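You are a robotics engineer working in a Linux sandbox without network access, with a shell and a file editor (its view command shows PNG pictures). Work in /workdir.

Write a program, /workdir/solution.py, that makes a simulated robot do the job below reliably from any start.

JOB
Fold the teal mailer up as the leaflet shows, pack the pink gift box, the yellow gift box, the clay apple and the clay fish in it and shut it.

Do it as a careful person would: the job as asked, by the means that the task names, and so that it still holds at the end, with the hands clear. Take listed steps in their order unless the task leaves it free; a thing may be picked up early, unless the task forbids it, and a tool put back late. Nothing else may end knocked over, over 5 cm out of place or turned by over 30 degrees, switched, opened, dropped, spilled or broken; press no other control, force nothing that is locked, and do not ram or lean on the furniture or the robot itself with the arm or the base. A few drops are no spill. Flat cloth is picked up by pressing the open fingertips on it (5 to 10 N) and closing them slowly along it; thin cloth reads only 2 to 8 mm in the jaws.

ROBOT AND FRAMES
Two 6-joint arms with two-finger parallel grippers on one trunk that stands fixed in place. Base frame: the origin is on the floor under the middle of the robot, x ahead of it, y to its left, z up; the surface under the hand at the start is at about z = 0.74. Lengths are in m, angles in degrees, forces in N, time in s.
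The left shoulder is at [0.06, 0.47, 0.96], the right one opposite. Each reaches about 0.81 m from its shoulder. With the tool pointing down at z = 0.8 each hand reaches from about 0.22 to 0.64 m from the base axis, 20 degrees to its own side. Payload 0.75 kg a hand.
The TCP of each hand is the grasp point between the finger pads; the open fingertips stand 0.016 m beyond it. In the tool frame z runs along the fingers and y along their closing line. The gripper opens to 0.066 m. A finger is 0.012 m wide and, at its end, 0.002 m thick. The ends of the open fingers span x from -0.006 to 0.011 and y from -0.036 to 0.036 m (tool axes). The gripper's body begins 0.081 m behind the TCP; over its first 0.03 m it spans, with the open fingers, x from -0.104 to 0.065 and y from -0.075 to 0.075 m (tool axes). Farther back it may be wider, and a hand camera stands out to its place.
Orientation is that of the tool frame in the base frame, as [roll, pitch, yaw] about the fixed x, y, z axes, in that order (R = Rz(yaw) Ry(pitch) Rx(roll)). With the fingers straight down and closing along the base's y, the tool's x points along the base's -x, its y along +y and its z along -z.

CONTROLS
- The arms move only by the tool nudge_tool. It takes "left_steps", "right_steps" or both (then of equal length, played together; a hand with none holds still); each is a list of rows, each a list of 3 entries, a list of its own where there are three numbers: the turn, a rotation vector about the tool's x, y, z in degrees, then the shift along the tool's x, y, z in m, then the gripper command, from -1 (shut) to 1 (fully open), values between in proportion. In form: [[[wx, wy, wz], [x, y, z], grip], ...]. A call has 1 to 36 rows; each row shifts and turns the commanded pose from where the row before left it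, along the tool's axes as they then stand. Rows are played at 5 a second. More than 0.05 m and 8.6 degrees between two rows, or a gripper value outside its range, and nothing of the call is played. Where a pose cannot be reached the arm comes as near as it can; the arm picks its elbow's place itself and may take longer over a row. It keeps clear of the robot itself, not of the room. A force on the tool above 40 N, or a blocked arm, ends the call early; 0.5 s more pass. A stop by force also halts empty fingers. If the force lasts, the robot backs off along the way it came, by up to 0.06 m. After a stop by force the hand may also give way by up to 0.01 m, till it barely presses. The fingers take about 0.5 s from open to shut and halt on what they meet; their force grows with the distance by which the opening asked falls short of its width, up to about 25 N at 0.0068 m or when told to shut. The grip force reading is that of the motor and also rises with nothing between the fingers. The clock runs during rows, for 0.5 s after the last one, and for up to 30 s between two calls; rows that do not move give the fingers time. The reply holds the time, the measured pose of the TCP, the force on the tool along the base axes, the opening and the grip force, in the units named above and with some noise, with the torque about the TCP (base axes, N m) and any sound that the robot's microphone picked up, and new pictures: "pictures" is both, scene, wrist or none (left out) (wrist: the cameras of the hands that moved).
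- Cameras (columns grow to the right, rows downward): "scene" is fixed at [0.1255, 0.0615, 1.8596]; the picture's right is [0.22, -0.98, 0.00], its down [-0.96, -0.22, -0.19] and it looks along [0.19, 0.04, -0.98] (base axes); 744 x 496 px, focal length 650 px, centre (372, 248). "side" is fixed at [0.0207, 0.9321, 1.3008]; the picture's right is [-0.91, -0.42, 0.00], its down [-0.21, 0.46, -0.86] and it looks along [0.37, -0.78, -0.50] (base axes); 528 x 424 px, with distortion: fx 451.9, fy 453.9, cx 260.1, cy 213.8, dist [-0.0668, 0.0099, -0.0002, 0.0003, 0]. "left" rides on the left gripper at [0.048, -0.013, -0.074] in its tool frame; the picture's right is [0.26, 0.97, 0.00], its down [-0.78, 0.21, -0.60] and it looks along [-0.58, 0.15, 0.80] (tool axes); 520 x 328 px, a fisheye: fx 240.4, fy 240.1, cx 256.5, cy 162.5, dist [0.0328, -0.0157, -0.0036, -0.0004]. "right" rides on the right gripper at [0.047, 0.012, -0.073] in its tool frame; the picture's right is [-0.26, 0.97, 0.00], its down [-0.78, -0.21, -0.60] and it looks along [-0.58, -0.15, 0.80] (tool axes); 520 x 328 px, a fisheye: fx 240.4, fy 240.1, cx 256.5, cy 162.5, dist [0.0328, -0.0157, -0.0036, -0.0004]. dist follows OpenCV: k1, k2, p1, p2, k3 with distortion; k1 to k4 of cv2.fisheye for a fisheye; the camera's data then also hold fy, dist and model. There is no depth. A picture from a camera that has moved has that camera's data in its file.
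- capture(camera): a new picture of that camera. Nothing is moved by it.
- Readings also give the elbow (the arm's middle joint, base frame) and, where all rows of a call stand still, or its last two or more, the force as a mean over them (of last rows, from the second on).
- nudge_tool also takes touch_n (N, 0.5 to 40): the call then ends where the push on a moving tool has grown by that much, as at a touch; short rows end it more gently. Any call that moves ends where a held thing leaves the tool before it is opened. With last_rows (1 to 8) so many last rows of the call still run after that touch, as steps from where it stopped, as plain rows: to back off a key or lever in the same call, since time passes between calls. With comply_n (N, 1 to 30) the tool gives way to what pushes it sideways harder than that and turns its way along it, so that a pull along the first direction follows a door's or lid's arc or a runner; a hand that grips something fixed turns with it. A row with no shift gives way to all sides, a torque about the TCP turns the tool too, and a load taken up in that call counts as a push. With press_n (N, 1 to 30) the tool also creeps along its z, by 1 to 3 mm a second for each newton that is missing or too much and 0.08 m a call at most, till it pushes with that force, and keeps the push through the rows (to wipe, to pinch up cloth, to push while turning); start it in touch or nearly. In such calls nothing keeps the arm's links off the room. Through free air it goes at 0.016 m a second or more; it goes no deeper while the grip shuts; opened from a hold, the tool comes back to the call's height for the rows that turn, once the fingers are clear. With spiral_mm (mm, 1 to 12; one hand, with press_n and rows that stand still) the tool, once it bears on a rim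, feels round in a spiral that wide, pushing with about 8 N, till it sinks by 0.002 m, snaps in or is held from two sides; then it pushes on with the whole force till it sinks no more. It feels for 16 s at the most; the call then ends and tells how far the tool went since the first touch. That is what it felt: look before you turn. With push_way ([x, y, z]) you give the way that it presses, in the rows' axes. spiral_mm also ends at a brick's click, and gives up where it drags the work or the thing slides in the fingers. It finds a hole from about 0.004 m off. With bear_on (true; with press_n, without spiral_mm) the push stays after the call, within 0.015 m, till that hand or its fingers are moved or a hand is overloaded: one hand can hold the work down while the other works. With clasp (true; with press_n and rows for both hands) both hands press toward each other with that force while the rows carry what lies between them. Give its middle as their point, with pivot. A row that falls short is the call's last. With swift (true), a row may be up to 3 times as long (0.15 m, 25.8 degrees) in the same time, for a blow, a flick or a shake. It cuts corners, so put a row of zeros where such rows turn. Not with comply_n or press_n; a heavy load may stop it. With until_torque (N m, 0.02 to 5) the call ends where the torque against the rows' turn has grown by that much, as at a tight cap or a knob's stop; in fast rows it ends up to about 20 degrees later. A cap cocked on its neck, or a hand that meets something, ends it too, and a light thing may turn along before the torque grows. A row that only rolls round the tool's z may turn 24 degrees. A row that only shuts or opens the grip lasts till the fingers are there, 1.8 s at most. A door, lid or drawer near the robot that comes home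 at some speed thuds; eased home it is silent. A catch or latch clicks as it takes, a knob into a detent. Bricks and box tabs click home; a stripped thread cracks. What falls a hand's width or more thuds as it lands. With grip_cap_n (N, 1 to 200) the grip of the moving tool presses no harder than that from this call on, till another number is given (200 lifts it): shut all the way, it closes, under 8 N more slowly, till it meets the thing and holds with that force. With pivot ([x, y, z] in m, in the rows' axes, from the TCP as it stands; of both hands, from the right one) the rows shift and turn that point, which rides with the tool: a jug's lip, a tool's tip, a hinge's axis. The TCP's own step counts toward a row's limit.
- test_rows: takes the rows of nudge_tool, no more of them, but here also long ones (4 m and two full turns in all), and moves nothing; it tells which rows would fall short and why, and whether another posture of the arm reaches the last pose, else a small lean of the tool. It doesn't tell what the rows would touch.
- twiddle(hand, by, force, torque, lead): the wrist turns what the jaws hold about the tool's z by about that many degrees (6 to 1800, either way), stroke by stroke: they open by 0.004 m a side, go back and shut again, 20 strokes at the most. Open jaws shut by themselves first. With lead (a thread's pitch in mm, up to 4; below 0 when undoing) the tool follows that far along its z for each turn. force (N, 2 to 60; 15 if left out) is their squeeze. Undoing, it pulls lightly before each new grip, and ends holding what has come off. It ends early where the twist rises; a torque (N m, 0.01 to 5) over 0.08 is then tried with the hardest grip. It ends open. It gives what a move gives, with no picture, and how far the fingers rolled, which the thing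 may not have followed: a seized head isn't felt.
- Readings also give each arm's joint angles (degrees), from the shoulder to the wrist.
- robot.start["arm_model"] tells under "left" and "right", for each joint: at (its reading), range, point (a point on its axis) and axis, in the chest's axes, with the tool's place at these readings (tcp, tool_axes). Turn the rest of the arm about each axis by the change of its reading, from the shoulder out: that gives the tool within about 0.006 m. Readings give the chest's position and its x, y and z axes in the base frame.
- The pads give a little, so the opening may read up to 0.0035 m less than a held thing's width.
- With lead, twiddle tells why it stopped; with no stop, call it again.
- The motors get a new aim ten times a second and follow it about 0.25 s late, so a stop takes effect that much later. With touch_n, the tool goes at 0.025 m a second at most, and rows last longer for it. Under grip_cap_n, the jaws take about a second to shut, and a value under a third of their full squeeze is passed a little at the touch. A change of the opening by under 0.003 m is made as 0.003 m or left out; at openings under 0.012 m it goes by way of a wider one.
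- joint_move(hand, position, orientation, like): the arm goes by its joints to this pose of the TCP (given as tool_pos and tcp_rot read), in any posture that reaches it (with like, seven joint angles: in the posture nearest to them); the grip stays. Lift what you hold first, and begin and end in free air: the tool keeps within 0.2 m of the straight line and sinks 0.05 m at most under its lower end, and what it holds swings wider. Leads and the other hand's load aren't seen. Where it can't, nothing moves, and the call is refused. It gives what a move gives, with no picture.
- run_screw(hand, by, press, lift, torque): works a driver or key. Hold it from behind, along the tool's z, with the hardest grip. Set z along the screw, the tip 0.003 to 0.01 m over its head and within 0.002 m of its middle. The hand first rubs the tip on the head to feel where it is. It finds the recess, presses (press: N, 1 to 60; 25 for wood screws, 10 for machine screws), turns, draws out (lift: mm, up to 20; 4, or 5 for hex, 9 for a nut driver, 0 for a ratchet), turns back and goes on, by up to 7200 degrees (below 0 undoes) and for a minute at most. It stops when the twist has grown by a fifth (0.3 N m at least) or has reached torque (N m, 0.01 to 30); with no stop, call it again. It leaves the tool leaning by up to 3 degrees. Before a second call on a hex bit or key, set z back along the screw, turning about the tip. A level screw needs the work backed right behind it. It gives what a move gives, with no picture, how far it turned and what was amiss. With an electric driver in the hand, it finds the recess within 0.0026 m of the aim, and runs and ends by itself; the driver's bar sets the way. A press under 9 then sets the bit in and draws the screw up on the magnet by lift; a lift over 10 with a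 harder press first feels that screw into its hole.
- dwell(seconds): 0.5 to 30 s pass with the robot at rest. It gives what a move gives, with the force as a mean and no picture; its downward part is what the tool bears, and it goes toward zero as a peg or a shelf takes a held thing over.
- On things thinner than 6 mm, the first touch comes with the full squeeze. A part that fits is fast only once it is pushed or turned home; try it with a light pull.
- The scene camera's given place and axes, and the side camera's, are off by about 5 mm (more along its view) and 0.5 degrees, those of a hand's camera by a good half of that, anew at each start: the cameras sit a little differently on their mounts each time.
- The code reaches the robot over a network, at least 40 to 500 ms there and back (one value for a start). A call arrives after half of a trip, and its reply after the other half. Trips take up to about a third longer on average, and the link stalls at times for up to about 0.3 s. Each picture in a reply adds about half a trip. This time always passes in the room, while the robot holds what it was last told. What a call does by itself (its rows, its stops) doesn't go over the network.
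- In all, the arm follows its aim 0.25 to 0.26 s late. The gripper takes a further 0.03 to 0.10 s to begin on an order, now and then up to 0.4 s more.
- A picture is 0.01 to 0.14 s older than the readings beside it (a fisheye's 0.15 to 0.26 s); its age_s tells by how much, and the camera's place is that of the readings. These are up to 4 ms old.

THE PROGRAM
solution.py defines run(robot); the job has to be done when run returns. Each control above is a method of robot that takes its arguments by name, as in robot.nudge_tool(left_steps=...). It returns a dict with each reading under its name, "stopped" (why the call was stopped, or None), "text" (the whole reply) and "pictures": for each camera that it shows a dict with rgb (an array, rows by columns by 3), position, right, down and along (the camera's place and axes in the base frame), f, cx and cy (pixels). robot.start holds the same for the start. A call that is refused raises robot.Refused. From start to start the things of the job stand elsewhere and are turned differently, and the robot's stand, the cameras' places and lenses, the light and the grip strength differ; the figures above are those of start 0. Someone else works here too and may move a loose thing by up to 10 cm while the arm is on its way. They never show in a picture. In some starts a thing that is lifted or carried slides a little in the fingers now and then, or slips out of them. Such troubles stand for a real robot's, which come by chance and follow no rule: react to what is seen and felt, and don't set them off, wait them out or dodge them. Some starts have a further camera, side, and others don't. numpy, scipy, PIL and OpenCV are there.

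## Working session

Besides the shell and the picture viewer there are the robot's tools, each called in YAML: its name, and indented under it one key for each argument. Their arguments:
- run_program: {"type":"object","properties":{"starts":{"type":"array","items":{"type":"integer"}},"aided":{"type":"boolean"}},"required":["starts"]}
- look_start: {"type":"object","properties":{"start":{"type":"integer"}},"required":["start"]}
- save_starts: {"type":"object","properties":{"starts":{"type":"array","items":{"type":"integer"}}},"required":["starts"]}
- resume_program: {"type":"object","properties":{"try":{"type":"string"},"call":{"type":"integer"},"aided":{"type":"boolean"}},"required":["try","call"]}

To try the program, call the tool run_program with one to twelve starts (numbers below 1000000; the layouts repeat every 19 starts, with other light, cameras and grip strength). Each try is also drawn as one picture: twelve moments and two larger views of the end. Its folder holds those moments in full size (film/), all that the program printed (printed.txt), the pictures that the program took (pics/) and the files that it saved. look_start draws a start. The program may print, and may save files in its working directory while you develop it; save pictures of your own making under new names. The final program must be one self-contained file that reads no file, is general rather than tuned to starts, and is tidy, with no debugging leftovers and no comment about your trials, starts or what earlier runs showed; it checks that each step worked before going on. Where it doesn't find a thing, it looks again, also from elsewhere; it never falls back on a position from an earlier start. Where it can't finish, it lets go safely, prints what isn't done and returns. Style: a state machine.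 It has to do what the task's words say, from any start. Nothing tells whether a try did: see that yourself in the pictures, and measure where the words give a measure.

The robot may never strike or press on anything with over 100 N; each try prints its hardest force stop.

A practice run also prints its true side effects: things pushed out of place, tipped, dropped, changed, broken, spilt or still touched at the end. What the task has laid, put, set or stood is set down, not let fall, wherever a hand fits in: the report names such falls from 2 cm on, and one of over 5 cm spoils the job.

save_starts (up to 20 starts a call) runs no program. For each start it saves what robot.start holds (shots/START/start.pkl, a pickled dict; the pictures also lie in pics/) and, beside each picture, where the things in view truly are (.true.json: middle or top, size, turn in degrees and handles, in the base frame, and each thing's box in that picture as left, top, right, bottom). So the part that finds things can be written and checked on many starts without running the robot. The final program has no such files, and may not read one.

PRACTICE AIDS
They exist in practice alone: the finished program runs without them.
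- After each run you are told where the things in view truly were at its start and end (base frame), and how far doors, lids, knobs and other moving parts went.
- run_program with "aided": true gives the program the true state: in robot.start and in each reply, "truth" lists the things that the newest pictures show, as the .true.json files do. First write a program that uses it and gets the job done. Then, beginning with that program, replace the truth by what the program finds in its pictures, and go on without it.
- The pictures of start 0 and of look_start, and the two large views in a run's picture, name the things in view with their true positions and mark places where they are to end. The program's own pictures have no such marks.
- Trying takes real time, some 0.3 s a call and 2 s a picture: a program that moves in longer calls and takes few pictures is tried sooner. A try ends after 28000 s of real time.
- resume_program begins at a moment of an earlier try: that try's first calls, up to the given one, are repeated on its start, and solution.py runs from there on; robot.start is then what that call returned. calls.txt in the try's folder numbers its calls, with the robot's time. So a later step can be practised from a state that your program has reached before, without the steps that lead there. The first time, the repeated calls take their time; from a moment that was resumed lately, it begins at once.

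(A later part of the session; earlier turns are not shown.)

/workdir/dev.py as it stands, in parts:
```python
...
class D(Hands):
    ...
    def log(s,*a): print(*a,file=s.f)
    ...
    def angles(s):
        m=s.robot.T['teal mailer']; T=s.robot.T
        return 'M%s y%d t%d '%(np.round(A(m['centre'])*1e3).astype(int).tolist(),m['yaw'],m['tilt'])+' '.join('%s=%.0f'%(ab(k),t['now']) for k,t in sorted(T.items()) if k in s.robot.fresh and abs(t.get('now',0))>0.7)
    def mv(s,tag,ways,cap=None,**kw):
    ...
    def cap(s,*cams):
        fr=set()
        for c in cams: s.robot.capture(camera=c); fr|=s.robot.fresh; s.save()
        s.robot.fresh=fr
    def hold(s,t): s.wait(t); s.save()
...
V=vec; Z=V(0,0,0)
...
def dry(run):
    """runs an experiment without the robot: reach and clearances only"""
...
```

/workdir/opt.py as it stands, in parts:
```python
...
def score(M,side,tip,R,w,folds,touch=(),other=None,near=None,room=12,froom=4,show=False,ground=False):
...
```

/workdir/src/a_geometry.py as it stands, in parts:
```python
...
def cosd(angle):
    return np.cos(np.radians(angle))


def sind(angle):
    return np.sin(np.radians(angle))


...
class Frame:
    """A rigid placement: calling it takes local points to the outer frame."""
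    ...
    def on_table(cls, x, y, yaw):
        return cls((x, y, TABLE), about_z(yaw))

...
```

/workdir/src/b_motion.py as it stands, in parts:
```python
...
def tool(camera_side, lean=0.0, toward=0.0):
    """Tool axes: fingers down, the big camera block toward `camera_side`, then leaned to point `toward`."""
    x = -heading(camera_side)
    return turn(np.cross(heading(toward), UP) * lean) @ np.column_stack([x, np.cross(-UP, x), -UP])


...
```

```bash
cd /workdir; cat dev.py; cat solution.py; cat lg pv
```

```text
"""dev harness: loads src/*.py into one namespace, logs, keeps state for resume, reads truth"""
import glob,pickle,json,os,copy,sys
for _f in sorted(glob.glob('/workdir/src/*.py')): exec(compile(open(_f).read(),_f,'exec'))
A=np.array
CAL={5:{1:[.7,.42,-.12,-1.87,-.49,4.99],-1:[-2.34,-.83,.86,6.52,.29,5.32]},14:{1:[.07,.43,-.49,-1.85,2.13,-1.78],-1:[.76,-.36,.29,-.91,-1.2,-.97]}}
def pname(n):
    n=n.replace('teal mailer ','')
    for a,b in((' wall top',' top'),(' wall',''),('lid wing','wing'),(' flap','')): n=n.replace(a,b)
    return n
def ab(k): return {'base':'B','front':'F','back':'K','lid':'L','tuck':'T'}.get(k) or ''.join(w[0] for w in k.split())
class Spy:
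    """wraps the robot: counts calls, keeps the truth"""
    def __init__(s,robot,n=0,T=None):
        s.r=robot; s.n=n; s.T=T or {}; s.start=robot.start; s.Refused=getattr(robot,'Refused',Exception); s.see(robot.start)
    def see(s,r):
        if r.get('truth'): s.fresh=set()
        for t in r.get('truth',[]): k=pname(t['name']); s.T[k]=t; s.fresh.add(k)
    fresh=set()
    def __getattr__(s,k):
        f=getattr(s.r,k)
        def g(**a):
            r=f(**a); s.n+=1; s.see(r); return r
        return g
    def folds(s): return {k:t['now'] for k,t in s.T.items() if 'now' in t}
    def frame(s):
        m=s.T['teal mailer']; return Frame.on_table(m['centre'][0]*1e3,m['centre'][1]*1e3,m['yaw'])
def hand_parts(w):
    box=lambda x,y,z:A([[a,b,c] for a in x for b in y for c in z],float); P={}
    for s in(1,-1):
        y=w/2
        P['fin%+d'%s]=np.vstack([box((-3.5,8.5),(s*y,s*(y+2)),(16,)),box((-23,28),(s*y,s*(y+25)),(-50,-60))])
        P['root%+d'%s]=box((-18,20),(s*(y+2),s*(y+22)),(-60,-81))
    P['rail']=box((-32,22),(-75,75),(-81,-90)); P['rail2']=box((-32,-10),(-75,75),(-90,-111)); P['body']=box((-30,25),(-25,25),(-90,-135))
    P['d405']=box((-21,21),(-21,21),(-23,0))@about_y(25).T+[-82.5,0,-104]; P['mount']=box((-70,-30),(-15,15),(-110,-130))
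    P['fish']=box((36,65),(-25,25),(-68,-95)); P['wrist']=box((-28,28),(-32,32),(-135,-215))
    return {k:p-TIP for k,p in P.items()}
from scipy.spatial import ConvexHull
def _grid(P,ds=3.):
    o=P.outline; lo,hi=o.min(0),o.max(0); g=np.stack(np.meshgrid(np.arange(lo[0],hi[0],ds*2),np.arange(lo[1],hi[1],ds*2)),-1).reshape(-1,2)
    g=g[[cv2.pointPolygonTest(o[:,:2].astype(np.float32),tuple(map(float,p)),False)>=0 for p in g]]
    e=np.vstack([a+(b-a)*np.linspace(0,1,int(np.linalg.norm(b-a)/ds)+2)[:,None] for a,b in zip(o,np.roll(o,1,0))])
    return np.vstack([np.c_[g,np.full(len(g),1.5)],e])
GRID={k:_grid(P) for k,P in PANELS.items()}
_H={}
def hulls(w):
    w=round(w)
    if w not in _H:
        o={}
        for k,p in hand_parts(w).items():
            h=ConvexHull(p); E={tuple(sorted((s[i],s[j]))) for s in h.simplices for i,j in((0,1),(1,2),(0,2))}
            o[k]=(h.equations,np.vstack([p[a]+(p[b]-p[a])*np.linspace(0,1,9)[:,None] for a,b in E]))
        _H[w]=o
    return _H[w]
def clear(pose,w,folds,other=None,lim=8,table=True):
    """clearances under lim of a hand (tip frame in the mailer frame) to panels, table, other hand"""
    F=panel_frames(folds); out={}
    for k,(eq,pts) in hulls(w).items():
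        if table: out[k,'table']=pose(pts)[:,2].min()
        for n in PANELS: out[k,ab(n)]=(pose.local(F[n](GRID[n]))@eq[:,:3].T+eq[:,3]).max(1).min()-1.5
        if other:
            for n,(_,p2) in hulls(other[1]).items(): out[k,'O'+n]=(pose.local(other[0](p2))@eq[:,:3].T+eq[:,3]).max(1).min()
    return ' '.join('%s/%s:%.0f'%(a,b,d) for (a,b),d in sorted(out.items(),key=lambda x:x[1]) if d<lim)
class D(Hands):
    def __init__(s,robot,start,resume=None):
        st=pickle.load(open('/workdir/shots/%d/start.pkl'%(start%19),'rb')); s.hist={}; s.v={}
        s.f=open('log.txt','w',buffering=1)
        if resume:
            H=pickle.load(open(glob.glob('/workdir/runs/%s*/hist.pkl'%resume[0])[0],'rb')); d=H[resume[1]]
            s.hist={k:v for k,v in H.items() if k<=resume[1]}; s.robot=Spy(robot,resume[1],dict(d['T'])); s.arms={}; s.v=dict(d['v'])
            for k,a in d['arms'].items():
                s.arms[k]=Arm.__new__(Arm); s.arms[k].__dict__.update({n:(Frame(*v) if isinstance(v,tuple) else v) for n,v in a.items()})
        else:
            super().__init__(Spy(robot))
            for k,a in s.arms.items(): a.offsets=A(CAL[start][k]); a.resume()
        s.F=s.robot.frame()
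    def log(s,*a): print(*a,file=s.f)
    def save(s):
        s.hist[s.robot.n]=dict(T=dict(s.robot.T),v=dict(s.v),arms={k:{n:((v.origin,v.axes) if isinstance(v,Frame) else v) for n,v in a.__dict__.items()} for k,a in s.arms.items()})
        pickle.dump(s.hist,open('hist.pkl','wb'))
    def angles(s):
        m=s.robot.T['teal mailer']; T=s.robot.T
        return 'M%s y%d t%d '%(np.round(A(m['centre'])*1e3).astype(int).tolist(),m['yaw'],m['tilt'])+' '.join('%s=%.0f'%(ab(k),t['now']) for k,t in sorted(T.items()) if k in s.robot.fresh and abs(t.get('now',0))>0.7)
    def mv(s,tag,ways,cap=None,**kw):
        ok=s.move(s.F,ways,**kw)
        for a in s.arms.values(): a.torque=A(s.reply[a.name+'_wrist_torque'])
        s.save(); o='%d %s'%(s.robot.n,tag)
        for k in ways:
            a=s.arms[k]; p=s.F.local(a.pose.origin)
            o+=' %s%s e%s F%s w%.0f'%('R' if k>0 else 'L',p.round().astype(int).tolist(),(p-s.F.local(a.goal.origin)).round().astype(int).tolist(),(a.force@s.F.axes).round().astype(int).tolist(),a.width)
        ex=[l for l in s.reply['text'].split('\n') if not l.startswith(('time','left_','right_','chest','stops so')) and 'joints allow' not in l]
        if cap: s.cap(*cap.split()); o+=' | '+s.angles()
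        s.log(o.replace(', ',','),ex or '','' if ok else 'STOPPED')
        return ok
    def cap(s,*cams):
        fr=set()
        for c in cams: s.robot.capture(camera=c); fr|=s.robot.fresh; s.save()
        s.robot.fresh=fr
    def hold(s,t): s.wait(t); s.save()
    def fold(s,k): return s.robot.T[k]['now']
def trailing(axes,toward,width=66):
    y=axes[:,1]; return y*np.sign(y@heading(toward))*width/2
V=vec; Z=V(0,0,0)
def _chk(s,folds=None,lim=5):
    if folds: s.v.setdefault('fo',{}).update(folds)
    fo=dict(s.v.get('fo',{})); I=s.F.inverse(); W={k:(a.grip+1)*33 for k,a in s.arms.items()}; P={k:I@a.goal for k,a in s.arms.items()}
    s.log('      R:',clear(P[1],W[1],fo,(P[-1],W[-1]),lim=lim),' L:',clear(P[-1],W[-1],fo,lim=lim),' q',*[s.arms[k].aim.round().astype(int).tolist() for k in(1,-1)])
D.chk=_chk
class DryBot:
    def __init__(s): s.start=pickle.load(open('/workdir/shots/14/start.pkl','rb'))
    def __getattr__(s,k): return lambda **a:{}
def dry(run):
    """runs an experiment without the robot: reach and clearances only"""
    os.makedirs('/tmp/dry',exist_ok=True); os.chdir('/tmp/dry')
    def play(s,c,**k):
        for a in s.arms.values(): a.joints=a.aim-a.offsets
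        s.reply={'text':''}; return True
    D.play=play; D.wait=lambda s,t:None; D.dry=True; D.log=lambda s,*a:print(*a)
    D.mv=lambda s,tag,ways,cap=None,**kw:(print(tag),s.move(s.F,ways,**kw))[1]
    run(DryBot())
D.dry=False
def _re(s,*cams):
    if not s.dry:
        if cams: s.cap(*cams)
        s.F=s.robot.frame()
D.re=_re
import sys; sys.path.insert(0,'/workdir')
from dev import *
def run(robot):
    d=D(robot,14,('031',81)); d.re('scene'); d.log(d.angles()); d.v['fo']={'front':82,'lid':10,'back':84}
    def M(s,R): m=np.diag([s,1,1]); return m@R@np.diag([1,s,1])
    d.mv('up',{-1:[Way(V(-138,-12,30),push=Z),Way(V(-190,-20,140))]})
    for s in(1,-1):
        S=V(s,1,1)
        def ear(e,a,z=16,push=0,r=44):
            along=V(cosd(a),-e*sind(a),0); n=V(sind(a),e*cosd(a),0)
            az=np.interp(a,[0,140],[200,145] if e>0 else [155,190])
            return Way(S*(V(90,61*e,z)+along*r+n*5),M(s,tool(az+90,38,az)),SHUT,-S*n*push)
        d.mv('a',{-s:[Way(S*V(-35,-20,130),M(s,tool(270)),OPEN)],s:[ear(1,-12,150,r=100)]},by_joints=True)
        d.mv('dn',{-s:[Way(S*V(-35,-20,20)),Way(S*V(-35,-20,3),push=V(0,0,-20))],s:[ear(1,-12,60,r=70),ear(1,-12)]},step=20); d.chk()
        for e in(1,-1):
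            nm='%s %s ear'%(SIDES[s],ENDS[e])
            if e<0: d.mv('go',{s:[ear(e,-12,90),ear(e,-12)]},step=25); d.chk()
            for A_ in((0,20,40),(60,80),(100,120),(135,148)):
                d.mv('ear%d'%A_[-1],{s:[ear(e,a,push=2.5) for a in A_]},step=8,cap=SIDES[s] if A_[-1] in(40,148) else None); d.chk({nm:min(143,A_[-1])})
            d.hold(8)
            d.mv('back',{s:[ear(e,a) for a in(120,95,70)]+[ear(e,60,90,r=60)]},step=15,cap=SIDES[s]); d.chk({nm:84})
        d.mv('up',{-s:[Way(S*V(-35,-20,130),push=Z),Way(S*V(-150,-20,150))],s:[Way(S*V(170,-20,150))]},cap='scene'); d.re()
if __name__=='__main__': dry(run)
#!/bin/bash
r=$(ls -d /workdir/runs/${1:-}* | tail -1); echo $r; cat $r/log.txt | cut -c1-${2:-260}; tail -5 $r/printed.txt
#!/bin/bash
# pv cam cols scale [run] [from] [to]
r=$(ls -d /workdir/runs/${4:-}* | tail -1)
cd $r/pics; python3 /workdir/sheet.py /workdir/view/$1.png $2 $3 $(ls *_$1.png | sed -n "${5:-2},${6:-\$}p")
```

View /workdir/start0/pics/000_scene.png

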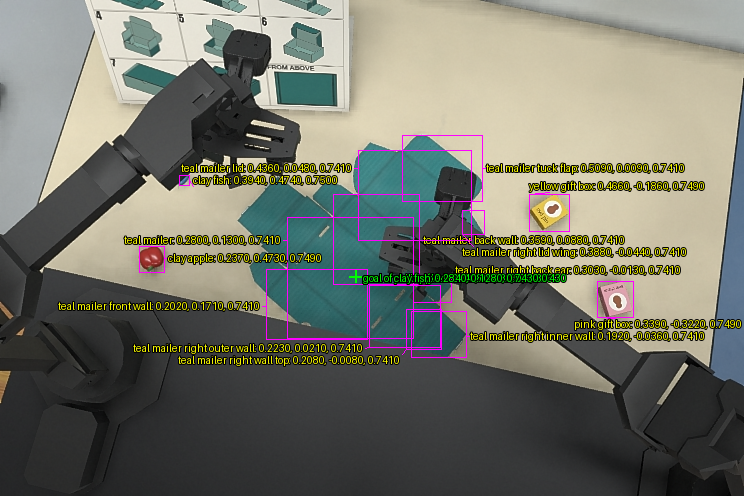

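```bash
cd /workdir; cat runs/028_start14/solution.py; echo ------; cat runs/029_start14/solution.py; echo ------; cat runs/030_start14/solution.py; echo ------; cat runs/031_start14/solution.py; echo -----; cat runs/020_start14/solution.py; cat opt.py
```

```text
import sys; sys.path.insert(0,'/workdir')
from dev import *
def run(robot):
    d=D(robot,14,('026',8)); d.re(); W=26; F=16
    R=tool(180,8,90); f=lambda v,z,w=66,R=R:V(24,v,z)+trailing(R,90,w)
    d.mv('in',{1:[Way(f(-127,0),R,push=V(0,0,-3)),Way(f(-117.5,0)),Way(push=V(0,F/2,-3)),Way(push=V(0,F,-3)),Way(),Way()],-1:[Way(push=V(0,0,-25)),Way(),Way(push=V(0,-4,-25)),Way(push=V(0,-9,-25))]},step=4,cap='right')
    def edge(a,F,T): return Way(f(-59-58.5*cosd(a),58.5*sind(a)),push=F*V(0,cosd(a),-sind(a))+T*V(0,sind(a),cosd(a)))
    d.mv('lift',{1:[edge(1,F,0),edge(12,F,4),edge(22,F,4)]},step=1.5,cap='right')
    d.mv('lift',{1:[edge(40,F-2,4)]},step=2,cap='right')
    d.mv('off',{1:[edge(25,F-6,0),Way(f(-125,22),push=Z)],-1:[Way(push=V(0,0,-20))]},step=4,cap='right'); d.re()
    if d.dry or d.fold('front')>6:
        R2=turn([10,0,0])@tool(180,35,180)
        d.mv('push',{1:[Way(f(-122,5)),Way(f(-112,6),push=V(0,1,0)),Way(f(-104,16),push=V(0,3,1)),Way(f(-95,28),push=V(0,4,1)),Way(f(-80,38,46,R2),R2,opening(46)),Way(f(-61,44,W,R2),grip=opening(W),push=V(0,4,0))]},step=5,cap='right'); d.chk({'front':90})
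        arc=lambda a,r=44:Way(f(-59-r*cosd(a)-2*sind(a),1.5+r*sind(a)-2*cosd(a)+4,W,R2),push=5*V(0,sind(a),cosd(a)))
        d.mv('over',{1:[arc(a) for a in(105,120)]},step=6,cap='right'); d.chk({'front':120})
        d.mv('over',{1:[arc(a) for a in(135,148)]},step=6,cap='right side'); d.chk({'front':143})
        d.hold(10); d.cap('right'); d.log(d.angles())
        d.mv('back',{1:[arc(a)._replace(push=Z) for a in(135,120,105,90,75,60)]+[Way(f(-90,100,W,R2))]},step=12,cap='right'); d.chk({'front':83})
if __name__=='__main__': dry(run)
------
import sys; sys.path.insert(0,'/workdir')
from dev import *
def run(robot):
    d=D(robot,14,('028',27)); d.re(); d.v['fo']={'front':83}
    R={s:tool(90,25,90+90*s) for s in SIDES}
    d.mv('up',{-1:[Way(V(0,35,90),push=Z)],1:[Way(V(100,-40,130))]})
    d.mv('over',{s:[Way(V(s*125,10,100),R[s],SHUT)] for s in SIDES},by_joints=True)
    d.mv('dn',{s:[Way(V(s*125,10,15)),Way(V(s*125,10,3),push=V(0,0,-4))] for s in SIDES},step=15); d.chk()
    d.F=Frame.on_table(325,0,-90)
    d.mv('drag',{s:[Way(V(s*125,10,3),R[s],push=V(0,-3,-4))] for s in SIDES},step=10)
    d.mv('up',{s:[Way(V(s*125,10,90),push=Z)] for s in SIDES},cap='scene'); d.re()
    n=heading(71); F=9; c=V(105,217.8,0)
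    R=turn(np.cross(-n,UP)*8)@tool(161,20,161); H=V(0,59,1.5)
    def at(a,p): return H+turn([a,0,0])@(p-H)
    f=lambda p,R=R:p+trailing(R,251)+V(0,0,2)
    d.mv('a',{-1:[Way(V(35,5,90),tool(0,35,0),opening(44))],1:[Way(f(c+n*9+UP*70),R,OPEN)]},by_joints=True)
    d.mv('dn',{-1:[Way(V(35,5,20)),Way(V(35,5,6),push=V(0,0,-22))],1:[Way(f(c+n*9+UP*15)),Way(f(c+n*9),push=V(0,0,-2))]},step=20); d.chk()
    d.mv('in',{1:[Way(f(c)),Way(push=-n*F-UP*2),Way(),Way()],-1:[Way(),Way(),Way(push=n*4-22*UP)]},step=4,cap='right')
    edge=lambda a,F,T:Way(f(at(a,c)),push=turn([a,0,0])@(-n*F+UP*T))
    d.mv('lift',{1:[edge(0.5,F,0),edge(12,F,2),edge(20,F,2)]},step=3,cap='right'); d.chk({'back':20})
    d.mv('lift',{1:[edge(35,F,2)]},step=4,cap='right')
    d.mv('off',{1:[edge(20,5,0),Way(f(at(14,c+n*10)),push=Z)],-1:[Way(push=V(0,0,-20))]},step=6,cap='right'); d.chk({'back':12})
if __name__=='__main__': dry(run)
------
import sys; sys.path.insert(0,'/workdir')
from dev import *
def run(robot):
    d=D(robot,14,('029',43)); d.re(); d.v['fo']={'front':83,'lid':14}
    H=V(0,59,1.5); at=lambda a,p:H+turn([a,0,0])@(p-H)
    R0=tool(90,50,180); y0=trailing(R0,180)@R0
    def rod(a,u,r,under,push=0):
        R=R0@turn([0,0,-min(a,95)]); n=turn([a,0,0])@UP
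        return Way(at(a,V(u,59+r,0))-n*under+R@y0,R,OPEN,n*push)
    RH=tool(270)
    d.mv('up',{-1:[Way(V(33,5,90),push=Z)],1:[Way(V(140,200,110))]})
    d.mv('a',{-1:[Way(V(10,-20,90),RH,OPEN)],1:[rod(0,150,120,-50)]},by_joints=True)
    d.mv('dn',{-1:[Way(V(10,-20,20)),Way(V(10,-20,3),push=V(0,0,-22))],1:[rod(0,150,120,-15),rod(0,145,120,-2)]},step=20); d.chk()
    d.mv('in',{1:[rod(0,118,120,-2)]},step=5,cap='right'); d.chk()
    for A_ in((8,16,25),(35,45),(60,75),(85,92)):
        d.mv('arc%d'%A_[-1],{1:[rod(a,118,120,12*max(0,1-a/90),2.5) for a in A_]},step=6,cap='right'); d.chk({'back':A_[-1]-10,'lid':20})
    d.mv('back',{1:[rod(a,118,120,12*max(0,1-a/90)) for a in(80,70,55)]+[rod(50,160,120,8)]},step=12,cap='right side'); d.chk({'back':45,'lid':14})
if __name__=='__main__': dry(run)
------
import sys; sys.path.insert(0,'/workdir')
from dev import *
def run(robot):
    d=D(robot,14,('030',59)); d.re(); d.v['fo']={'front':83,'lid':14,'back':30}
    H=V(0,59,1.5); at=lambda a,p:H+turn([a,0,0])@(p-H)
    R0=tool(90,50,180); y0=trailing(R0,180)@R0
    def rod(a,u,r,under,push=0):
        R=R0@turn([0,0,-min(a,100)]); n=turn([a,0,0])@UP
        return Way(at(a,V(u,59+r,0))-n*under+R@y0,R,OPEN,n*push)
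    RH=tool(0,50,0)
    d.mv('up',{-1:[Way(V(10,-20,100),push=Z)]})
    d.mv('a',{-1:[Way(V(-138,-12,100),RH,OPEN)],1:[rod(30,160,130,12)]},by_joints=True)
    d.mv('dn',{-1:[Way(V(-138,-12,20)),Way(V(-138,-12,7),push=V(0,0,-26))],1:[rod(30,118,130,12)]},step=20); d.chk()
    for A_,u in(((45,60,75),118),((90,105),105),((120,135),95),((145,),95),((153,),95)):
        d.mv('arc%d'%A_[-1],{1:[rod(a,u,130,12*max(0,1-a/90),2.5) for a in A_]},step=6,cap='right side'); d.chk({'back':A_[-1]-16,'lid':30})
    d.hold(15)
    d.mv('back',{1:[rod(a,u,130,0) for a,u in((135,95),(120,100),(100,110),(85,118))]+[rod(80,170,130,8)]},step=12,cap='right side'); d.chk({'back':80,'lid':14})
if __name__=='__main__': dry(run)
-----
import sys; sys.path.insert(0,'/workdir')
from dev import *
def run(robot):
    d=D(robot,14); V=vec
    R={s:tool(90,25,90+90*s) for s in SIDES}
    d.mv('over',{s:[Way(V(s*125,0,120),R[s],SHUT)] for s in SIDES},by_joints=True)
    d.mv('dn',{s:[Way(V(s*125,0,15)),Way(V(s*125,0,3),push=V(0,0,-4))] for s in SIDES},step=15)
    F0=d.F; d.F=Frame.on_table(370,0,-90)
    d.mv('drag',{s:[Way(V(s*125,0,3),R[s])] for s in SIDES},step=10,cap='scene')
    d.mv('up',{s:[Way(V(s*125,0,60),push=V(0,0,0))] for s in SIDES},cap='scene')
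    d.F=d.robot.frame()
    RH=tool(90,25,-20); RR=tool(180,8,90); f=lambda v,z:V(20,v,z)+trailing(RR,90)
    d.mv('a',{-1:[Way(V(10,45,60),RH,SHUT)],1:[Way(f(-128,100),RR,OPEN)]},by_joints=True)
    d.log(clear(d.F.inverse()@d.arms[1].goal,66,{},(Frame(V(10,45,3),RH),0)))
    d.mv('dn',{-1:[Way(V(10,45,15)),Way(V(10,45,3),push=V(0,0,-14))],1:[Way(f(-128,15)),Way(f(-128,0),push=V(0,0,-3))]},step=15)
    d.mv('in',{1:[Way(f(-118,0)),Way(push=V(0,8,-3))]},step=3,cap='right')
    for z in(1,3,5,7,10,14,18,24):
        d.mv('up%d'%z,{1:[Way(f(-59-np.sqrt(59**2-z*z),z),push=V(0,8,0))]},step=3,cap='right'); d.log('     edge z',round(59*sind(d.fold('front')),1))
        if z>4 and d.fold('front')<1.5: break
"""offline search for hand orientations with room to spare"""
from dev import *
from scipy.optimize import differential_evolution
ST=pickle.load(open('/workdir/shots/14/start.pkl','rb')); ARM={s:Arm(s,ST) for s in SIDES}
G5={k:_g[::1] for k,_g in ((k,__import__('dev')._grid(P,4.)) for k,P in PANELS.items())}
_C={}
def cloud(folds,touch=()):
    key=(tuple(sorted(folds.items())),tuple(touch))
    if key not in _C:
        F=panel_frames(folds); _C[key]=(np.vstack([F[n](G5[n]) for n in PANELS if n not in touch]),np.vstack([F[n](G5[n]) for n in touch]) if touch else None)
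    return _C[key]
_E={}
def eqs(w):
    w=round(w)
    if w not in _E:
        H=hulls(w); E=[np.unique(e.round(4),axis=0) for e,_ in H.values()]
        _E[w]=(list(H),np.vstack(E),np.cumsum([0]+[len(e) for e in E[:-1]]),[p for _,p in H.values()])
    return _E[w]
def dist(pose,w,P):
    names,E,idx,_=eqs(w); L=pose.local(P); L=L[(np.abs(L[:,0]+20)<125)&(np.abs(L[:,1])<110)&(L[:,2]<35)]
    if not len(L): return np.full(len(names),35.)
    return np.minimum(np.maximum.reduceat(L@E[:,:3].T+E[:,3],idx,axis=1).min(0),35)
def other_cloud(pose,w): return pose(np.vstack(eqs(w)[3]))
def score(M,side,tip,R,w,folds,touch=(),other=None,near=None,room=12,froom=4,show=False,ground=False):
    pose=Frame(tip,R); names,_,_,pts=eqs(w); P,T=cloud(folds,touch); fin=A([n.startswith('fin') for n in names])
    out={}; c=0
    def add(tag,d,need):
        nonlocal c
        for n,x,y in zip(names,d,np.broadcast_to(need,len(names))):
            if x<y: c+=(y-x)**2; out[n+'/'+tag]=round(float(x))
    add('card',dist(pose,w,P)-1.5,np.where(fin,froom,room))
    if T is not None: add('touch',(dist(pose,w,T)-1.5)*np.where(fin,3,1),np.where(fin,-1,room))
    if other is not None: add('hand',dist(pose,w,other),room+3)
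    W=[M(pose(p)) for p in pts]
    add('table',A([x[:,2].min()-TABLE for x in W]),np.where(fin,-9 if ground else 1,room))
    add('stand',A([np.maximum(x[:,0]-180,x[:,2]-833).min() for x in W]),room+8)
    q=ARM[side].solve(M@pose@Frame(-TIP),vec(0,0,0,0,90,0) if near is None else near)
    if q is None: return (1e4+np.linalg.norm(M(tip-216*R[:,2])-ARM[side].shoulder)*10,None,'far')
    m=np.ptp(ARM[side].range,axis=1)/2-np.abs(q-ARM[side].range.mean(1)); c+=(np.maximum(A([10,8,8,18,12,18])-m,0)**2).sum()+max(0,18-abs(q[4]))**2*.5
    if near is not None: c+=(np.maximum(np.abs(q-near)-45,0)**2).sum()*.1
    return c,q,out
def search(fn,bounds,seed=0,it=25,pop=10,reg=None):
    """fn(params)->list of score kwargs"""
    def total(x,show=False):
        t=0; q=None
        for k in fn(x):
            c,q,o=score(near=q,**k); t+=c
            if show: print('   ',round(c),None if q is None else q.round().astype(int).tolist(),o)
        return t+(reg(x) if reg else 0)
    r=differential_evolution(total,bounds,seed=seed,maxiter=it,popsize=pop,polish=False,tol=0.02)
    print('best',r.x.round().astype(int).tolist(),round(r.fun,1)); total(r.x,True); return r.x
```

```bash
cd /workdir; for r in 028 029 030 031; do ./lg $r 200 | grep -v '^      R'; done
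```

```text
/workdir/runs/028_start14
9 in R[25,-86,3] e[1,-1,-1] F[5,-18,2] w66 L[-1,34,7] e[-4,1,1] F[-6,4,30] w27 | M[371,6,741] y-89 t0   
11 lift R[26,-84,20] e[2,-3,-6] F[-2,-15,-3] w66 | M[372,6,741] y-89 t0 F=17  
13 lift R[26,-75,37] e[2,-4,-5] F[-6,-13,4] w66 | M[372,6,741] y-89 t0 F=36  
15 off R[22,-93,26] e[-2,0,-1] F[-7,3,-2] w66 L[0,35,8] e[-3,2,2] F[-5,-3,24] w27 | M[374,6,741] y-89 t0 F=15  
17 push R[22,-52,47] e[-2,-4,0] F[0,-6,-1] w27 | M[377,6,741] y-88 t0 F=83  
19 over R[23,-31,45] e[-1,-5,-2] F[1,-7,0] w27 | M[377,6,741] y-88 t0 F=112  
21 over R[22,-15,34] e[-2,-5,2] F[3,-6,7] w27 | M[377,6,741] y-88 t0 F=139 lfe=-9 rfe=-9  
M[377, 6, 741] y-88 t0 F=139 lfe=-9 rfe=-9
26 back R[24,-77,103] e[0,0,1] F[-2,1,0] w26 | M[377,6,741] y-88 t0 F=83  
/workdir/runs/029_start14
28 up L[-3,34,86] e[-3,-1,-4] F[0,0,-2] w27 R[101,-41,133] e[1,-1,3] F[1,0,-1] w26  
29 over R[125,9,99] e[0,-1,-1] F[1,-2,-1] w0 L[-124,11,102] e[1,1,2] F[3,4,0] w0  
30 dn R[124,9,3] e[-1,-1,0] F[2,-4,4] w0 L[-124,11,4] e[1,1,1] F[-2,-4,6] w0  
31 drag R[123,8,3] e[-2,-2,0] F[0,2,2] w0 L[-124,11,4] e[1,1,1] F[2,2,3] w0  
32 up R[126,10,91] e[1,0,1] F[3,-4,-2] w0 L[-125,10,91] e[0,0,1] F[-2,-2,-1] w0 | M[336,5,742] y-88 t0   
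34 a L[32,5,87] e[-3,0,-3] F[-4,-3,-2] w44 R[97,195,75] e[-1,0,-2] F[3,-5,-1] w66  
35 dn L[33,7,7] e[-2,2,1] F[-8,-4,29] w44 R[96,194,7] e[-1,-1,0] F[3,-3,2] w66  
36 in R[93,187,6] e[-2,0,0] F[2,9,2] w66 L[33,7,7] e[-2,2,1] F[-9,-9,28] w44 | M[337,3,741] y-88 t0 F=82  
38 lift R[93,178,58] e[-1,0,-3] F[-2,17,0] w66 | M[337,3,741] y-88 t0 K=11 F=82 L=12 rw=6  
40 lift R[93,153,93] e[-2,-6,-5] F[6,3,1] w66 | M[337,3,741] y-88 t0 K=10 F=82 L=37 rw=8  
42 off R[97,192,45] e[0,1,-2] F[0,1,-1] w66 L[33,7,7] e[-2,2,1] F[-6,-1,24] w44 | M[337,3,741] y-88 t0 F=82 L=14 rw=1  
/workdir/runs/030_start14
44 up L[31,5,87] e[-2,0,-3] F[-2,-2,-2] w44 R[141,200,103] e[1,0,-7] F[-2,6,-2] w66  
45 a L[9,-18,88] e[-1,2,-2] F[-6,-3,0] w66 R[126,179,72] e[-3,0,-3] F[-1,1,-1] w66  
46 dn L[6,-19,4] e[-4,1,1] F[-10,-6,27] w64 R[122,181,33] e[-2,2,6] F[2,-4,5] w65  
47 in R[102,186,31] e[5,7,4] F[3,-3,5] w65 | M[335,6,741] y-89 t0 F=82 L=14 rw=1  
49 arc25 R[98,158,63] e[-1,0,-3] F[-1,4,-4] w66 | M[335,5,741] y-89 t0 K=8 F=82 L=22 rw=9  
51 arc45 R[103,127,95] e[0,1,-4] F[-1,4,-4] w66 | M[335,5,741] y-89 t0 K=20 F=82 L=29 rw=15  
53 arc75 R[112,62,123] e[0,0,0] F[0,1,-1] w66 | M[335,5,741] y-89 t0 K=52 F=82 L=31 rw=12  
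55 arc92 R[118,25,122] e[-1,1,2] F[-1,4,-2] w66 | M[335,5,741] y-89 t0 K=70 F=82 L=31 rw=10  
57 back R[147,119,103] e[1,1,-1] F[0,2,-1] w66 | M[335,5,741] y-89 t0 K=30 F=82 rw=1  
/workdir/runs/031_start14
60 up L[9,-17,97] e[-1,3,-3] F[7,5,-1] w66  
61 a L[-138,-9,103] e[0,3,3] F[1,0,-1] w66 R[141,160,76] e[-1,-2,-1] F[0,0,0] w66  
62 dn L[-137,-8,8] e[1,4,1] F[-1,-1,24] w66 R[99,162,75] e[0,1,-2] F[-2,4,-2] w66  
63 arc75 R[110,62,134] e[-3,-2,1] F[0,1,-1] w66 | M[334,9,743] y-89 t1 lo=1 L=22 rw=7  
66 arc105 R[109,-4,126] e[0,2,3] F[0,6,0] w66 | M[334,9,745] y-89 t2 lo=2 rw=9  
69 arc135 R[98,-65,91] e[0,0,1] F[-1,2,-1] w66 | M[334,9,742] y-89 t0 lbe=-1 rw=4  
72 arc145 R[99,-81,73] e[0,-2,0] F[0,2,-2] w66 | M[334,9,741] y-89 t0 lbe=-9 rw=4  
75 arc153 R[99,-88,59] e[0,0,1] F[2,0,1] w66 | M[334,9,741] y-89 t0 lbe=-11 rw=6  
79 back R[166,56,133] e[0,-2,1] F[2,-4,0] w66 | M[333,8,741] y-89 t0 F=82 lbe=-1 rbe=-1 rw=2  
```

```bash
cd /workdir; ls runs/031_start14/pics | tail -8; python3 - <<'E'
import cv2,glob
f=sorted(glob.glob('/workdir/runs/031_start14/pics/*_side.png'))[-1]; print(f)
a=cv2.imread(f); cv2.imwrite('/workdir/view/a.png',cv2.resize(a,None,fx=2,fy=2,interpolation=cv2.INTER_CUBIC))
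E
ls view pics start0 start0/pics
```

```text
104_right.json
104_right.png
105_side.json
105_side.png
109_right.json
109_right.png
110_side.json
110_side.png
/workdir/runs/031_start14/pics/110_side.png
pics:

start0:
pics

start0/pics:
000_left.json
000_left.png
000_right.json
000_right.png
000_scene.json
000_scene.png
000_side.json
000_side.png

view:
a.png
b.png
c.png
right.png
side.png
t2.png
t3.png
t8.png
```

View /workdir/view/a.png

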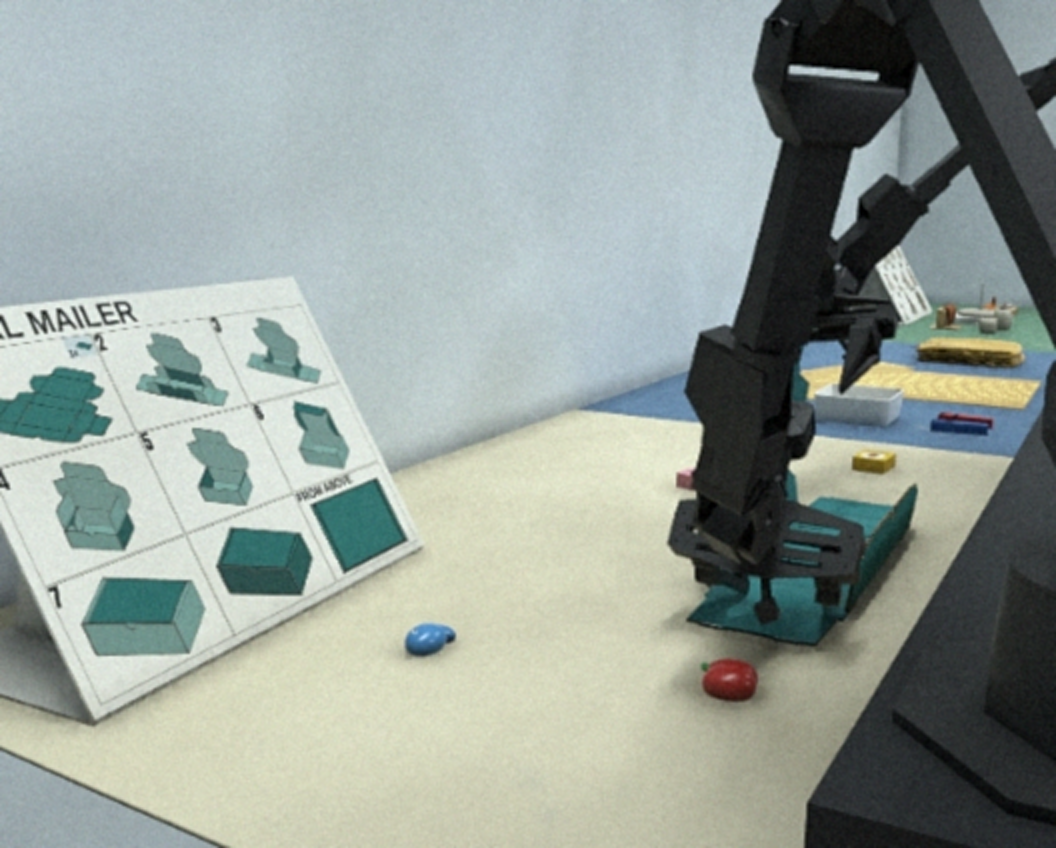

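```bash
cd /workdir; cat > solution.py <<'E'
import sys; sys.path.insert(0,'/workdir')
from dev import *
def M(s,R): m=np.diag([s,1,1]); return m@R@np.diag([1,s,1])
def run(robot):
    d=D(robot,14,('031',81)); d.re('scene'); d.log(d.angles()); d.v['fo']={'front':82,'lid':10,'back':84}
    d.mv('up',{-1:[Way(V(-138,-12,30),push=Z),Way(V(-170,-12,100))],1:[Way(V(215,40,150))]})
    R={s:M(s,tool(270,30,180)) for s in SIDES}
    d.mv('over',{s:[Way(V(s*175,0,100),R[s],SHUT)] for s in SIDES},by_joints=True); d.chk()
    d.mv('dn',{s:[Way(V(s*140,0,15)),Way(V(s*140,0,3),push=V(0,0,-5))] for s in SIDES},step=15); d.chk()
    d.F=Frame.on_table(372,0,-90)
    d.mv('drag',{s:[Way(V(s*140,0,3),R[s],push=V(0,3,-5))] for s in SIDES},step=10)
    d.mv('up',{s:[Way(V(s*190,0,110),push=Z)] for s in SIDES},cap='scene right left'); d.re(); d.chk()
    if d.dry: d.F=Frame.on_table(367,0,-90)
    for s in(1,):
        S=V(s,1,1)
        def ear(e,a,z=16,push=0,r=44):
            along=V(cosd(a),-e*sind(a),0); n=V(sind(a),e*cosd(a),0)
            o=[np.interp(a,[0,148],k) for k in (((151,88),(45,50),(195,168)) if e>0 else ((124,150),(50,42),(157,168)))]
            return Way(S*(V(90,61*e,z)+along*r+n*5),M(s,tool(*o)),SHUT,-S*n*push)
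        d.mv('a',{-s:[Way(S*V(-35,-20,130),M(s,tool(270)),OPEN)],s:[ear(1,-12,100,r=100)]},by_joints=True); d.chk()
        d.mv('dn',{-s:[Way(S*V(-35,-20,20)),Way(S*V(-35,-20,3),push=V(0,0,-20))],s:[ear(1,-12,40,r=90),ear(1,-12)]},step=20); d.chk()
        for e in(1,-1):
            nm='%s %s ear'%(SIDES[s],ENDS[e])
            if e<0: d.mv('go',{s:[ear(e,-12,40,r=90),ear(e,-12)]},step=25); d.chk()
            for A_ in((0,20,40),(60,80),(100,120),(135,148)):
                d.mv('ear%d'%A_[-1],{s:[ear(e,a,push=2.5) for a in A_]},step=8,cap=SIDES[s] if A_[-1] in(40,148) else None); d.chk({nm:min(143,A_[-1])})
            d.hold(8)
            d.mv('back',{s:[ear(e,a) for a in(120,95,70)]+[ear(e,40,40,r=90)]},step=15,cap=SIDES[s]); d.chk({nm:84})
        d.cap('side','scene')
if __name__=='__main__': dry(run)
E
python3 solution.py
```

```text
M[333, 8, 741] y-89 t0 
up
overTraceback (most recent call last):
  File "/workdir/solution.py", line 30, in <module>
    if __name__=='__main__': dry(run)
                             ~~~^^^^^
  File "/workdir/dev.py", line 119, in dry
    run(DryBot())
    ~~~^^^^^^^^^^
  File "/workdir/solution.py", line 8, in run
    d.mv('over',{s:[Way(V(s*175,0,100),R[s],SHUT)] for s in SIDES},by_joints=True); d.chk()
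    ~~~~^^^^^^^^^^^^^^^^^^^^^^^^^^^^^^^^^^^^^^^^^^^^^^^^^^^^^^^^^^^^^^^^^^^^^^^^^^
  File "/workdir/dev.py", line 118, in <lambda>
    D.mv=lambda s,tag,ways,cap=None,**kw:(print(tag),s.move(s.F,ways,**kw))[1]
                                                     ~~~~~~^^^^^^^^^^^^^^^
  File "/workdir/src/b_motion.py", line 160, in move
    rows = self.trace(frame, ways, step, swing, by_joints)
  File "/workdir/src/b_motion.py", line 142, in trace
    raise Trouble(f"the {arm.name} hand cannot reach {end.origin.round()}")
dev.Trouble: the right hand cannot reach [ 336. -167.  840.]
```

```bash
cd /workdir; cat > /tmp/q.py <<'E'
import sys; sys.path.insert(0,'/workdir')
from opt import *
Mf=Frame.on_table(335,0,-90); print(ARM[1].range.T)
for o in((270,30,180),(270,20,180),(270,0,0),(240,30,180),(300,30,180),(0,40,180),(0,30,180),(330,35,180)):
    for p in(V(175,0,100),V(140,0,3)):
        c,q,out=score(Mf,1,p,tool(*o),0,{'front':82,'lid':10,'back':84},touch=('right outer',)); print(o,p,round(c),q.round(),out)
E
python3 /tmp/q.py
```

```text
[[-175. -104.    2. -175. -105. -175.]
 [ 175.   70.  178.  175.  126.  175.]]
(270, 30, 180) [175.   0. 100.] 468 [ 34.  12. 124.  46.  35. 179.] {}
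(270, 30, 180) [140.   0.   3.] 2 [ 39.  30. 120.  68.  25. 158.] {'fin+1/touch': -2}
(270, 20, 180) [175.   0. 100.] 5 [  39.   13.  118.   25.   39. -159.] {}
(270, 20, 180) [140.   0.   3.] 113 [  43.   30.  115.   35.   26. -168.] {'fin+1/touch': -2}
(270, 0, 0) [175.   0. 100.] 0 [  47.   19.  105.    0.   56. -133.] {}
(270, 0, 0) [140.   0.   3.] 207 [  50.   34.  101.    0.   44. -130.] {'fish/card': -2}
(240, 30, 180) [175.   0. 100.] 0 [  35.   12.  123.   45.   35. -151.] {}
(240, 30, 180) [140.   0.   3.] 255 [  39.   30.  120.   67.   25. -172.] {'fin+1/card': 2, 'rail/card': 7, 'fin+1/touch': -2, 'fin-1/touch': -2, 'fin+1/table': 1}
(300, 30, 180) [175.   0. 100.] 0 [ 34.  12. 124.  46.  35. 148.] {}
(300, 30, 180) [140.   0.   3.] 10 [ 39.  30. 120.  68.  25. 127.] {'fin+1/card': 2, 'fin+1/touch': -2, 'fin-1/touch': -2, 'fin+1/table': 1}
(0, 40, 180) [175.   0. 100.] 0 [ 29.  13. 128.  67.  37.  64.] {}
(0, 40, 180) [140.   0.   3.] 34 [ 35.  32. 124.  92.  32.  39.] {'fin+1/card': 1, 'fin-1/card': 1, 'fin+1/touch': -3, 'fin-1/touch': -3, 'fin+1/table': -1, 'fin-1/table': -1}
(0, 30, 180) [175.   0. 100.] 0 [ 34.  12. 124.  46.  35.  88.] {}
(0, 30, 180) [140.   0.   3.] 8 [ 39.  30. 120.  68.  25.  67.] {'fin+1/card': 2, 'fin-1/card': 2, 'fin+1/table': 0, 'fin-1/table': 0}
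(330, 35, 180) [175.   0. 100.] 0 [ 32.  12. 126.  57.  36. 106.] {}
(330, 35, 180) [140.   0.   3.] 23 [ 37.  31. 122.  82.  28.  81.] {'fin+1/card': 0, 'fin-1/card': 2, 'fin-1/touch': -2, 'fin+1/table': -1, 'fin-1/table': 0}
```

```bash
cd /workdir; sed -i 's/tool(270,30,180)/tool(0,30,180)/' solution.py; python3 solution.py
```

```text
M[333, 8, 741] y-89 t0 
up
over
      R:   L:   q [35, 13, 122, 45, 36, 89] [33, 11, 126, 47, 35, 87]
dn
      R: fin+1/ro:-1 fin-1/ro:-1 fin+1/table:-0 fin-1/table:-0 fin+1/rt:2 fin-1/rt:2  L: fin+1/lo:-2 fin-1/lo:-1 fin-1/table:0 fin+1/table:0 fin+1/lt:2 fin-1/lt:2  q [39, 31, 118, 66, 25, 69] [38, 29, 122, 71, 24, 64]
drag
up
      R:   L:   q [29, 14, 118, 42, 41, 88] [29, 14, 118, 42, 41, 88]
a
      R:   L:   q [18, 34, 93, 52, 63, -73] [57, 37, 67, 0, 75, -123]
dn
      R: fin+1/rbe:4  L: fin+1/B:-0 fin-1/B:0 fin+1/table:3 fin-1/table:3  q [24, 46, 90, 60, 54, -78] [57, 48, 73, 0, 59, -123]
ear40
      R: fin+1/rbe:1 fin-1/rbe:2  L: fin+1/B:-0 fin-1/B:0 fin+1/table:3 fin-1/table:3  q [27, 40, 105, 74, 45, -76] [57, 48, 73, 0, 59, -123]
ear80
      R: fin+1/rbe:2 fin-1/rbe:2  L: fin+1/B:-0 fin-1/B:0 fin+1/table:3 fin-1/table:3  q [32, 38, 110, 88, 39, -72] [57, 48, 73, 0, 59, -123]
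ear120
      R: fin+1/rbe:1 fin-1/rbe:1  L: fin+1/B:-0 fin-1/B:0 fin+1/table:3 fin-1/table:3  q [37, 39, 110, 102, 34, -65] [57, 48, 73, 0, 59, -123]
ear148
      R: fin+1/rbe:-3 fin-1/rbe:-3  L: fin+1/B:-0 fin-1/B:0 fin+1/table:3 fin-1/table:3  q [39, 40, 108, 109, 30, -59] [57, 48, 73, 0, 59, -123]
back
      R:   L: fin+1/B:-0 fin-1/B:0 fin+1/table:3 fin-1/table:3  q [25, 32, 116, 74, 46, -81] [57, 48, 73, 0, 59, -123]
go
      R: fin-1/rfe:2  L: fin+1/B:-0 fin-1/B:0 fin+1/table:3 fin-1/table:3  q [48, 29, 141, 157, 41, -142] [57, 48, 73, 0, 59, -123]
ear40
      R: fin-1/rfe:-1 fin+1/rfe:-0  L: fin+1/B:-0 fin-1/B:0 fin+1/table:3 fin-1/table:3  q [42, 30, 133, 141, 34, -136] [57, 48, 73, 0, 59, -123]
ear80
      R: fin+1/rfe:1 fin-1/rfe:1  L: fin+1/B:-0 fin-1/B:0 fin+1/table:3 fin-1/table:3  q [42, 32, 125, 128, 28, -129] [57, 48, 73, 0, 59, -123]
ear120
      R: fin+1/rfe:0 fin-1/rfe:3  L: fin+1/B:-0 fin-1/B:0 fin+1/table:3 fin-1/table:3  q [45, 33, 118, 116, 23, -121] [57, 48, 73, 0, 59, -123]
ear148
      R: fin+1/rfe:-2 fin+1/F:-1 fin-1/rfe:-1  L: fin+1/B:-0 fin-1/B:0 fin+1/table:3 fin-1/table:3  q [48, 34, 116, 111, 21, -117] [57, 48, 73, 0, 59, -123]
back
      R:   L: fin+1/B:-0 fin-1/B:0 fin+1/table:3 fin-1/table:3  q [33, 25, 133, 124, 33, -127] [57, 48, 73, 0, 59, -123]
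```

resume_program:
  try: "031_start14"
  call: 81
  aided: true

```text
start 14: the program ran to its end; ended at 266 s after 34 calls; force stops 2, the hardest at 55 N; side effects: mailer front is still touched; picture: runs/032_start14/film.png
truly, at the start (base frame, m): teal mailer middle [0.339, 0.064, 0.741], turned -83.0 degrees; pink gift box middle [0.525, -0.199, 0.749], turned 72.0 degrees; teal mailer inside top [0.343, 0.064, 0.743], turned -83.0 degrees; yellow gift box middle [0.371, -0.387, 0.749], turned -4.0 degrees; clay apple middle [0.308, 0.327, 0.749], turned -77.0 degrees; clay fish middle [0.536, 0.374, 0.75], turned 1.0 degrees; teal mailer left back ear middle [0.413, 0.189, 0.741], turned to 0.0 degrees (shut 90.0, open 0.0); teal mailer left inner wall middle [0.318, 0.251, 0.741], turned to 0.0 degrees (shut 90.0, open 0.0); teal mailer left wall top middle [0.321, 0.219, 0.741], turned to 0.0 degrees (shut 90.0, open 0.0); teal mailer left outer wall middle [0.325, 0.186, 0.741], turned to -0.0 degrees (shut 90.0, open 0.0); teal mailer left lid wing middle [0.503, 0.187, 0.741], turned to 0.0 degrees (shut 90.0, open 0.0); teal mailer right front ear middle [0.266, -0.062, 0.741], turned to -0.0 degrees (shut 90.0, open 0.0); teal mailer right outer wall middle [0.353, -0.059, 0.741], turned to -0.0 degrees (shut 90.0, open 0.0); teal mailer right wall top middle [0.357, -0.091, 0.741], turned to 0.0 degrees (shut 90.0, open 0.0); teal mailer back wall middle [0.427, 0.074, 0.741], turned to -0.0 degrees (shut 90.0, open 0.0); teal mailer right inner wall middle [0.36, -0.123, 0.741], turned to 0.0 degrees (shut 90.0, open 0.0)
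truly, at the end (base frame, m): teal mailer middle [0.34, -0.068, 0.741], turned 180.0 degrees; pink gift box middle [0.527, -0.182, 0.749], turned 73.0 degrees; teal mailer inside top [0.34, -0.072, 0.743], turned 180.0 degrees; yellow gift box middle [0.371, -0.387, 0.749], turned -4.0 degrees; clay apple middle [0.308, 0.327, 0.749], turned -77.0 degrees; clay fish middle [0.536, 0.374, 0.75], turned 1.0 degrees; teal mailer back wall middle [0.34, -0.133, 0.771], turned to 78.3 degrees (shut 90.0, open 0.0); teal mailer front wall middle [0.341, -0.008, 0.771], turned to 88.3 degrees (shut 90.0, open 0.0); teal mailer lid middle [0.339, -0.152, 0.855], turned to -1.2 degrees (shut 90.0, open 0.0); teal mailer left back ear middle [0.456, -0.134, 0.769], turned to -1.0 degrees (shut 90.0, open 0.0); teal mailer left lid wing middle [0.443, -0.153, 0.856], turned to -0.4 degrees (shut 90.0, open 0.0); teal mailer left front ear middle [0.457, -0.01, 0.77], turned to 1.3 degrees (shut 90.0, open 0.0); teal mailer right lid wing middle [0.236, -0.151, 0.856], turned to 1.2 degrees (shut 90.0, open 0.0); teal mailer tuck flap middle [0.339, -0.171, 0.936], turned to -1.4 degrees (shut 90.0, open 0.0); teal mailer right back ear middle [0.224, -0.132, 0.769], turned to -0.9 degrees (shut 90.0, open 0.0); teal mailer left outer wall middle [0.463, -0.069, 0.742], turned to 0.0 degrees (shut 90.0, open 0.0)
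truly, parts that move: teal mailer left back ear turns from 90 (shut) to 0 (open) degrees: 0 at the start, -11.3 to 1.5 on the way, -1 at the end; teal mailer left inner wall turns from 90 (shut) to 0 (open) degrees: 0 at the start, 0 to 0 on the way, -0 at the end; teal mailer left wall top turns from 90 (shut) to 0 (open) degrees: 0 at the start, 0 to 0.6 on the way, 0.4 at the end; teal mailer left outer wall turns from 90 (shut) to 0 (open) degrees: -0 at the start, -0.1 to 1.8 on the way, 0 at the end; teal mailer left lid wing turns from 90 (shut) to 0 (open) degrees: 0 at the start, -0.4 to 0 on the way, -0.4 at the end; teal mailer right front ear turns from 90 (shut) to 0 (open) degrees: -0 at the start, -0.7 to 13.8 on the way, 3.5 at the end; teal mailer right outer wall turns from 90 (shut) to 0 (open) degrees: -0 at the start, -0.3 to -0 on the way, -0.3 at the end; teal mailer right wall top turns from 90 (shut) to 0 (open) degrees: 0 at the start, 0 to 1.2 on the way, 1.2 at the end
```

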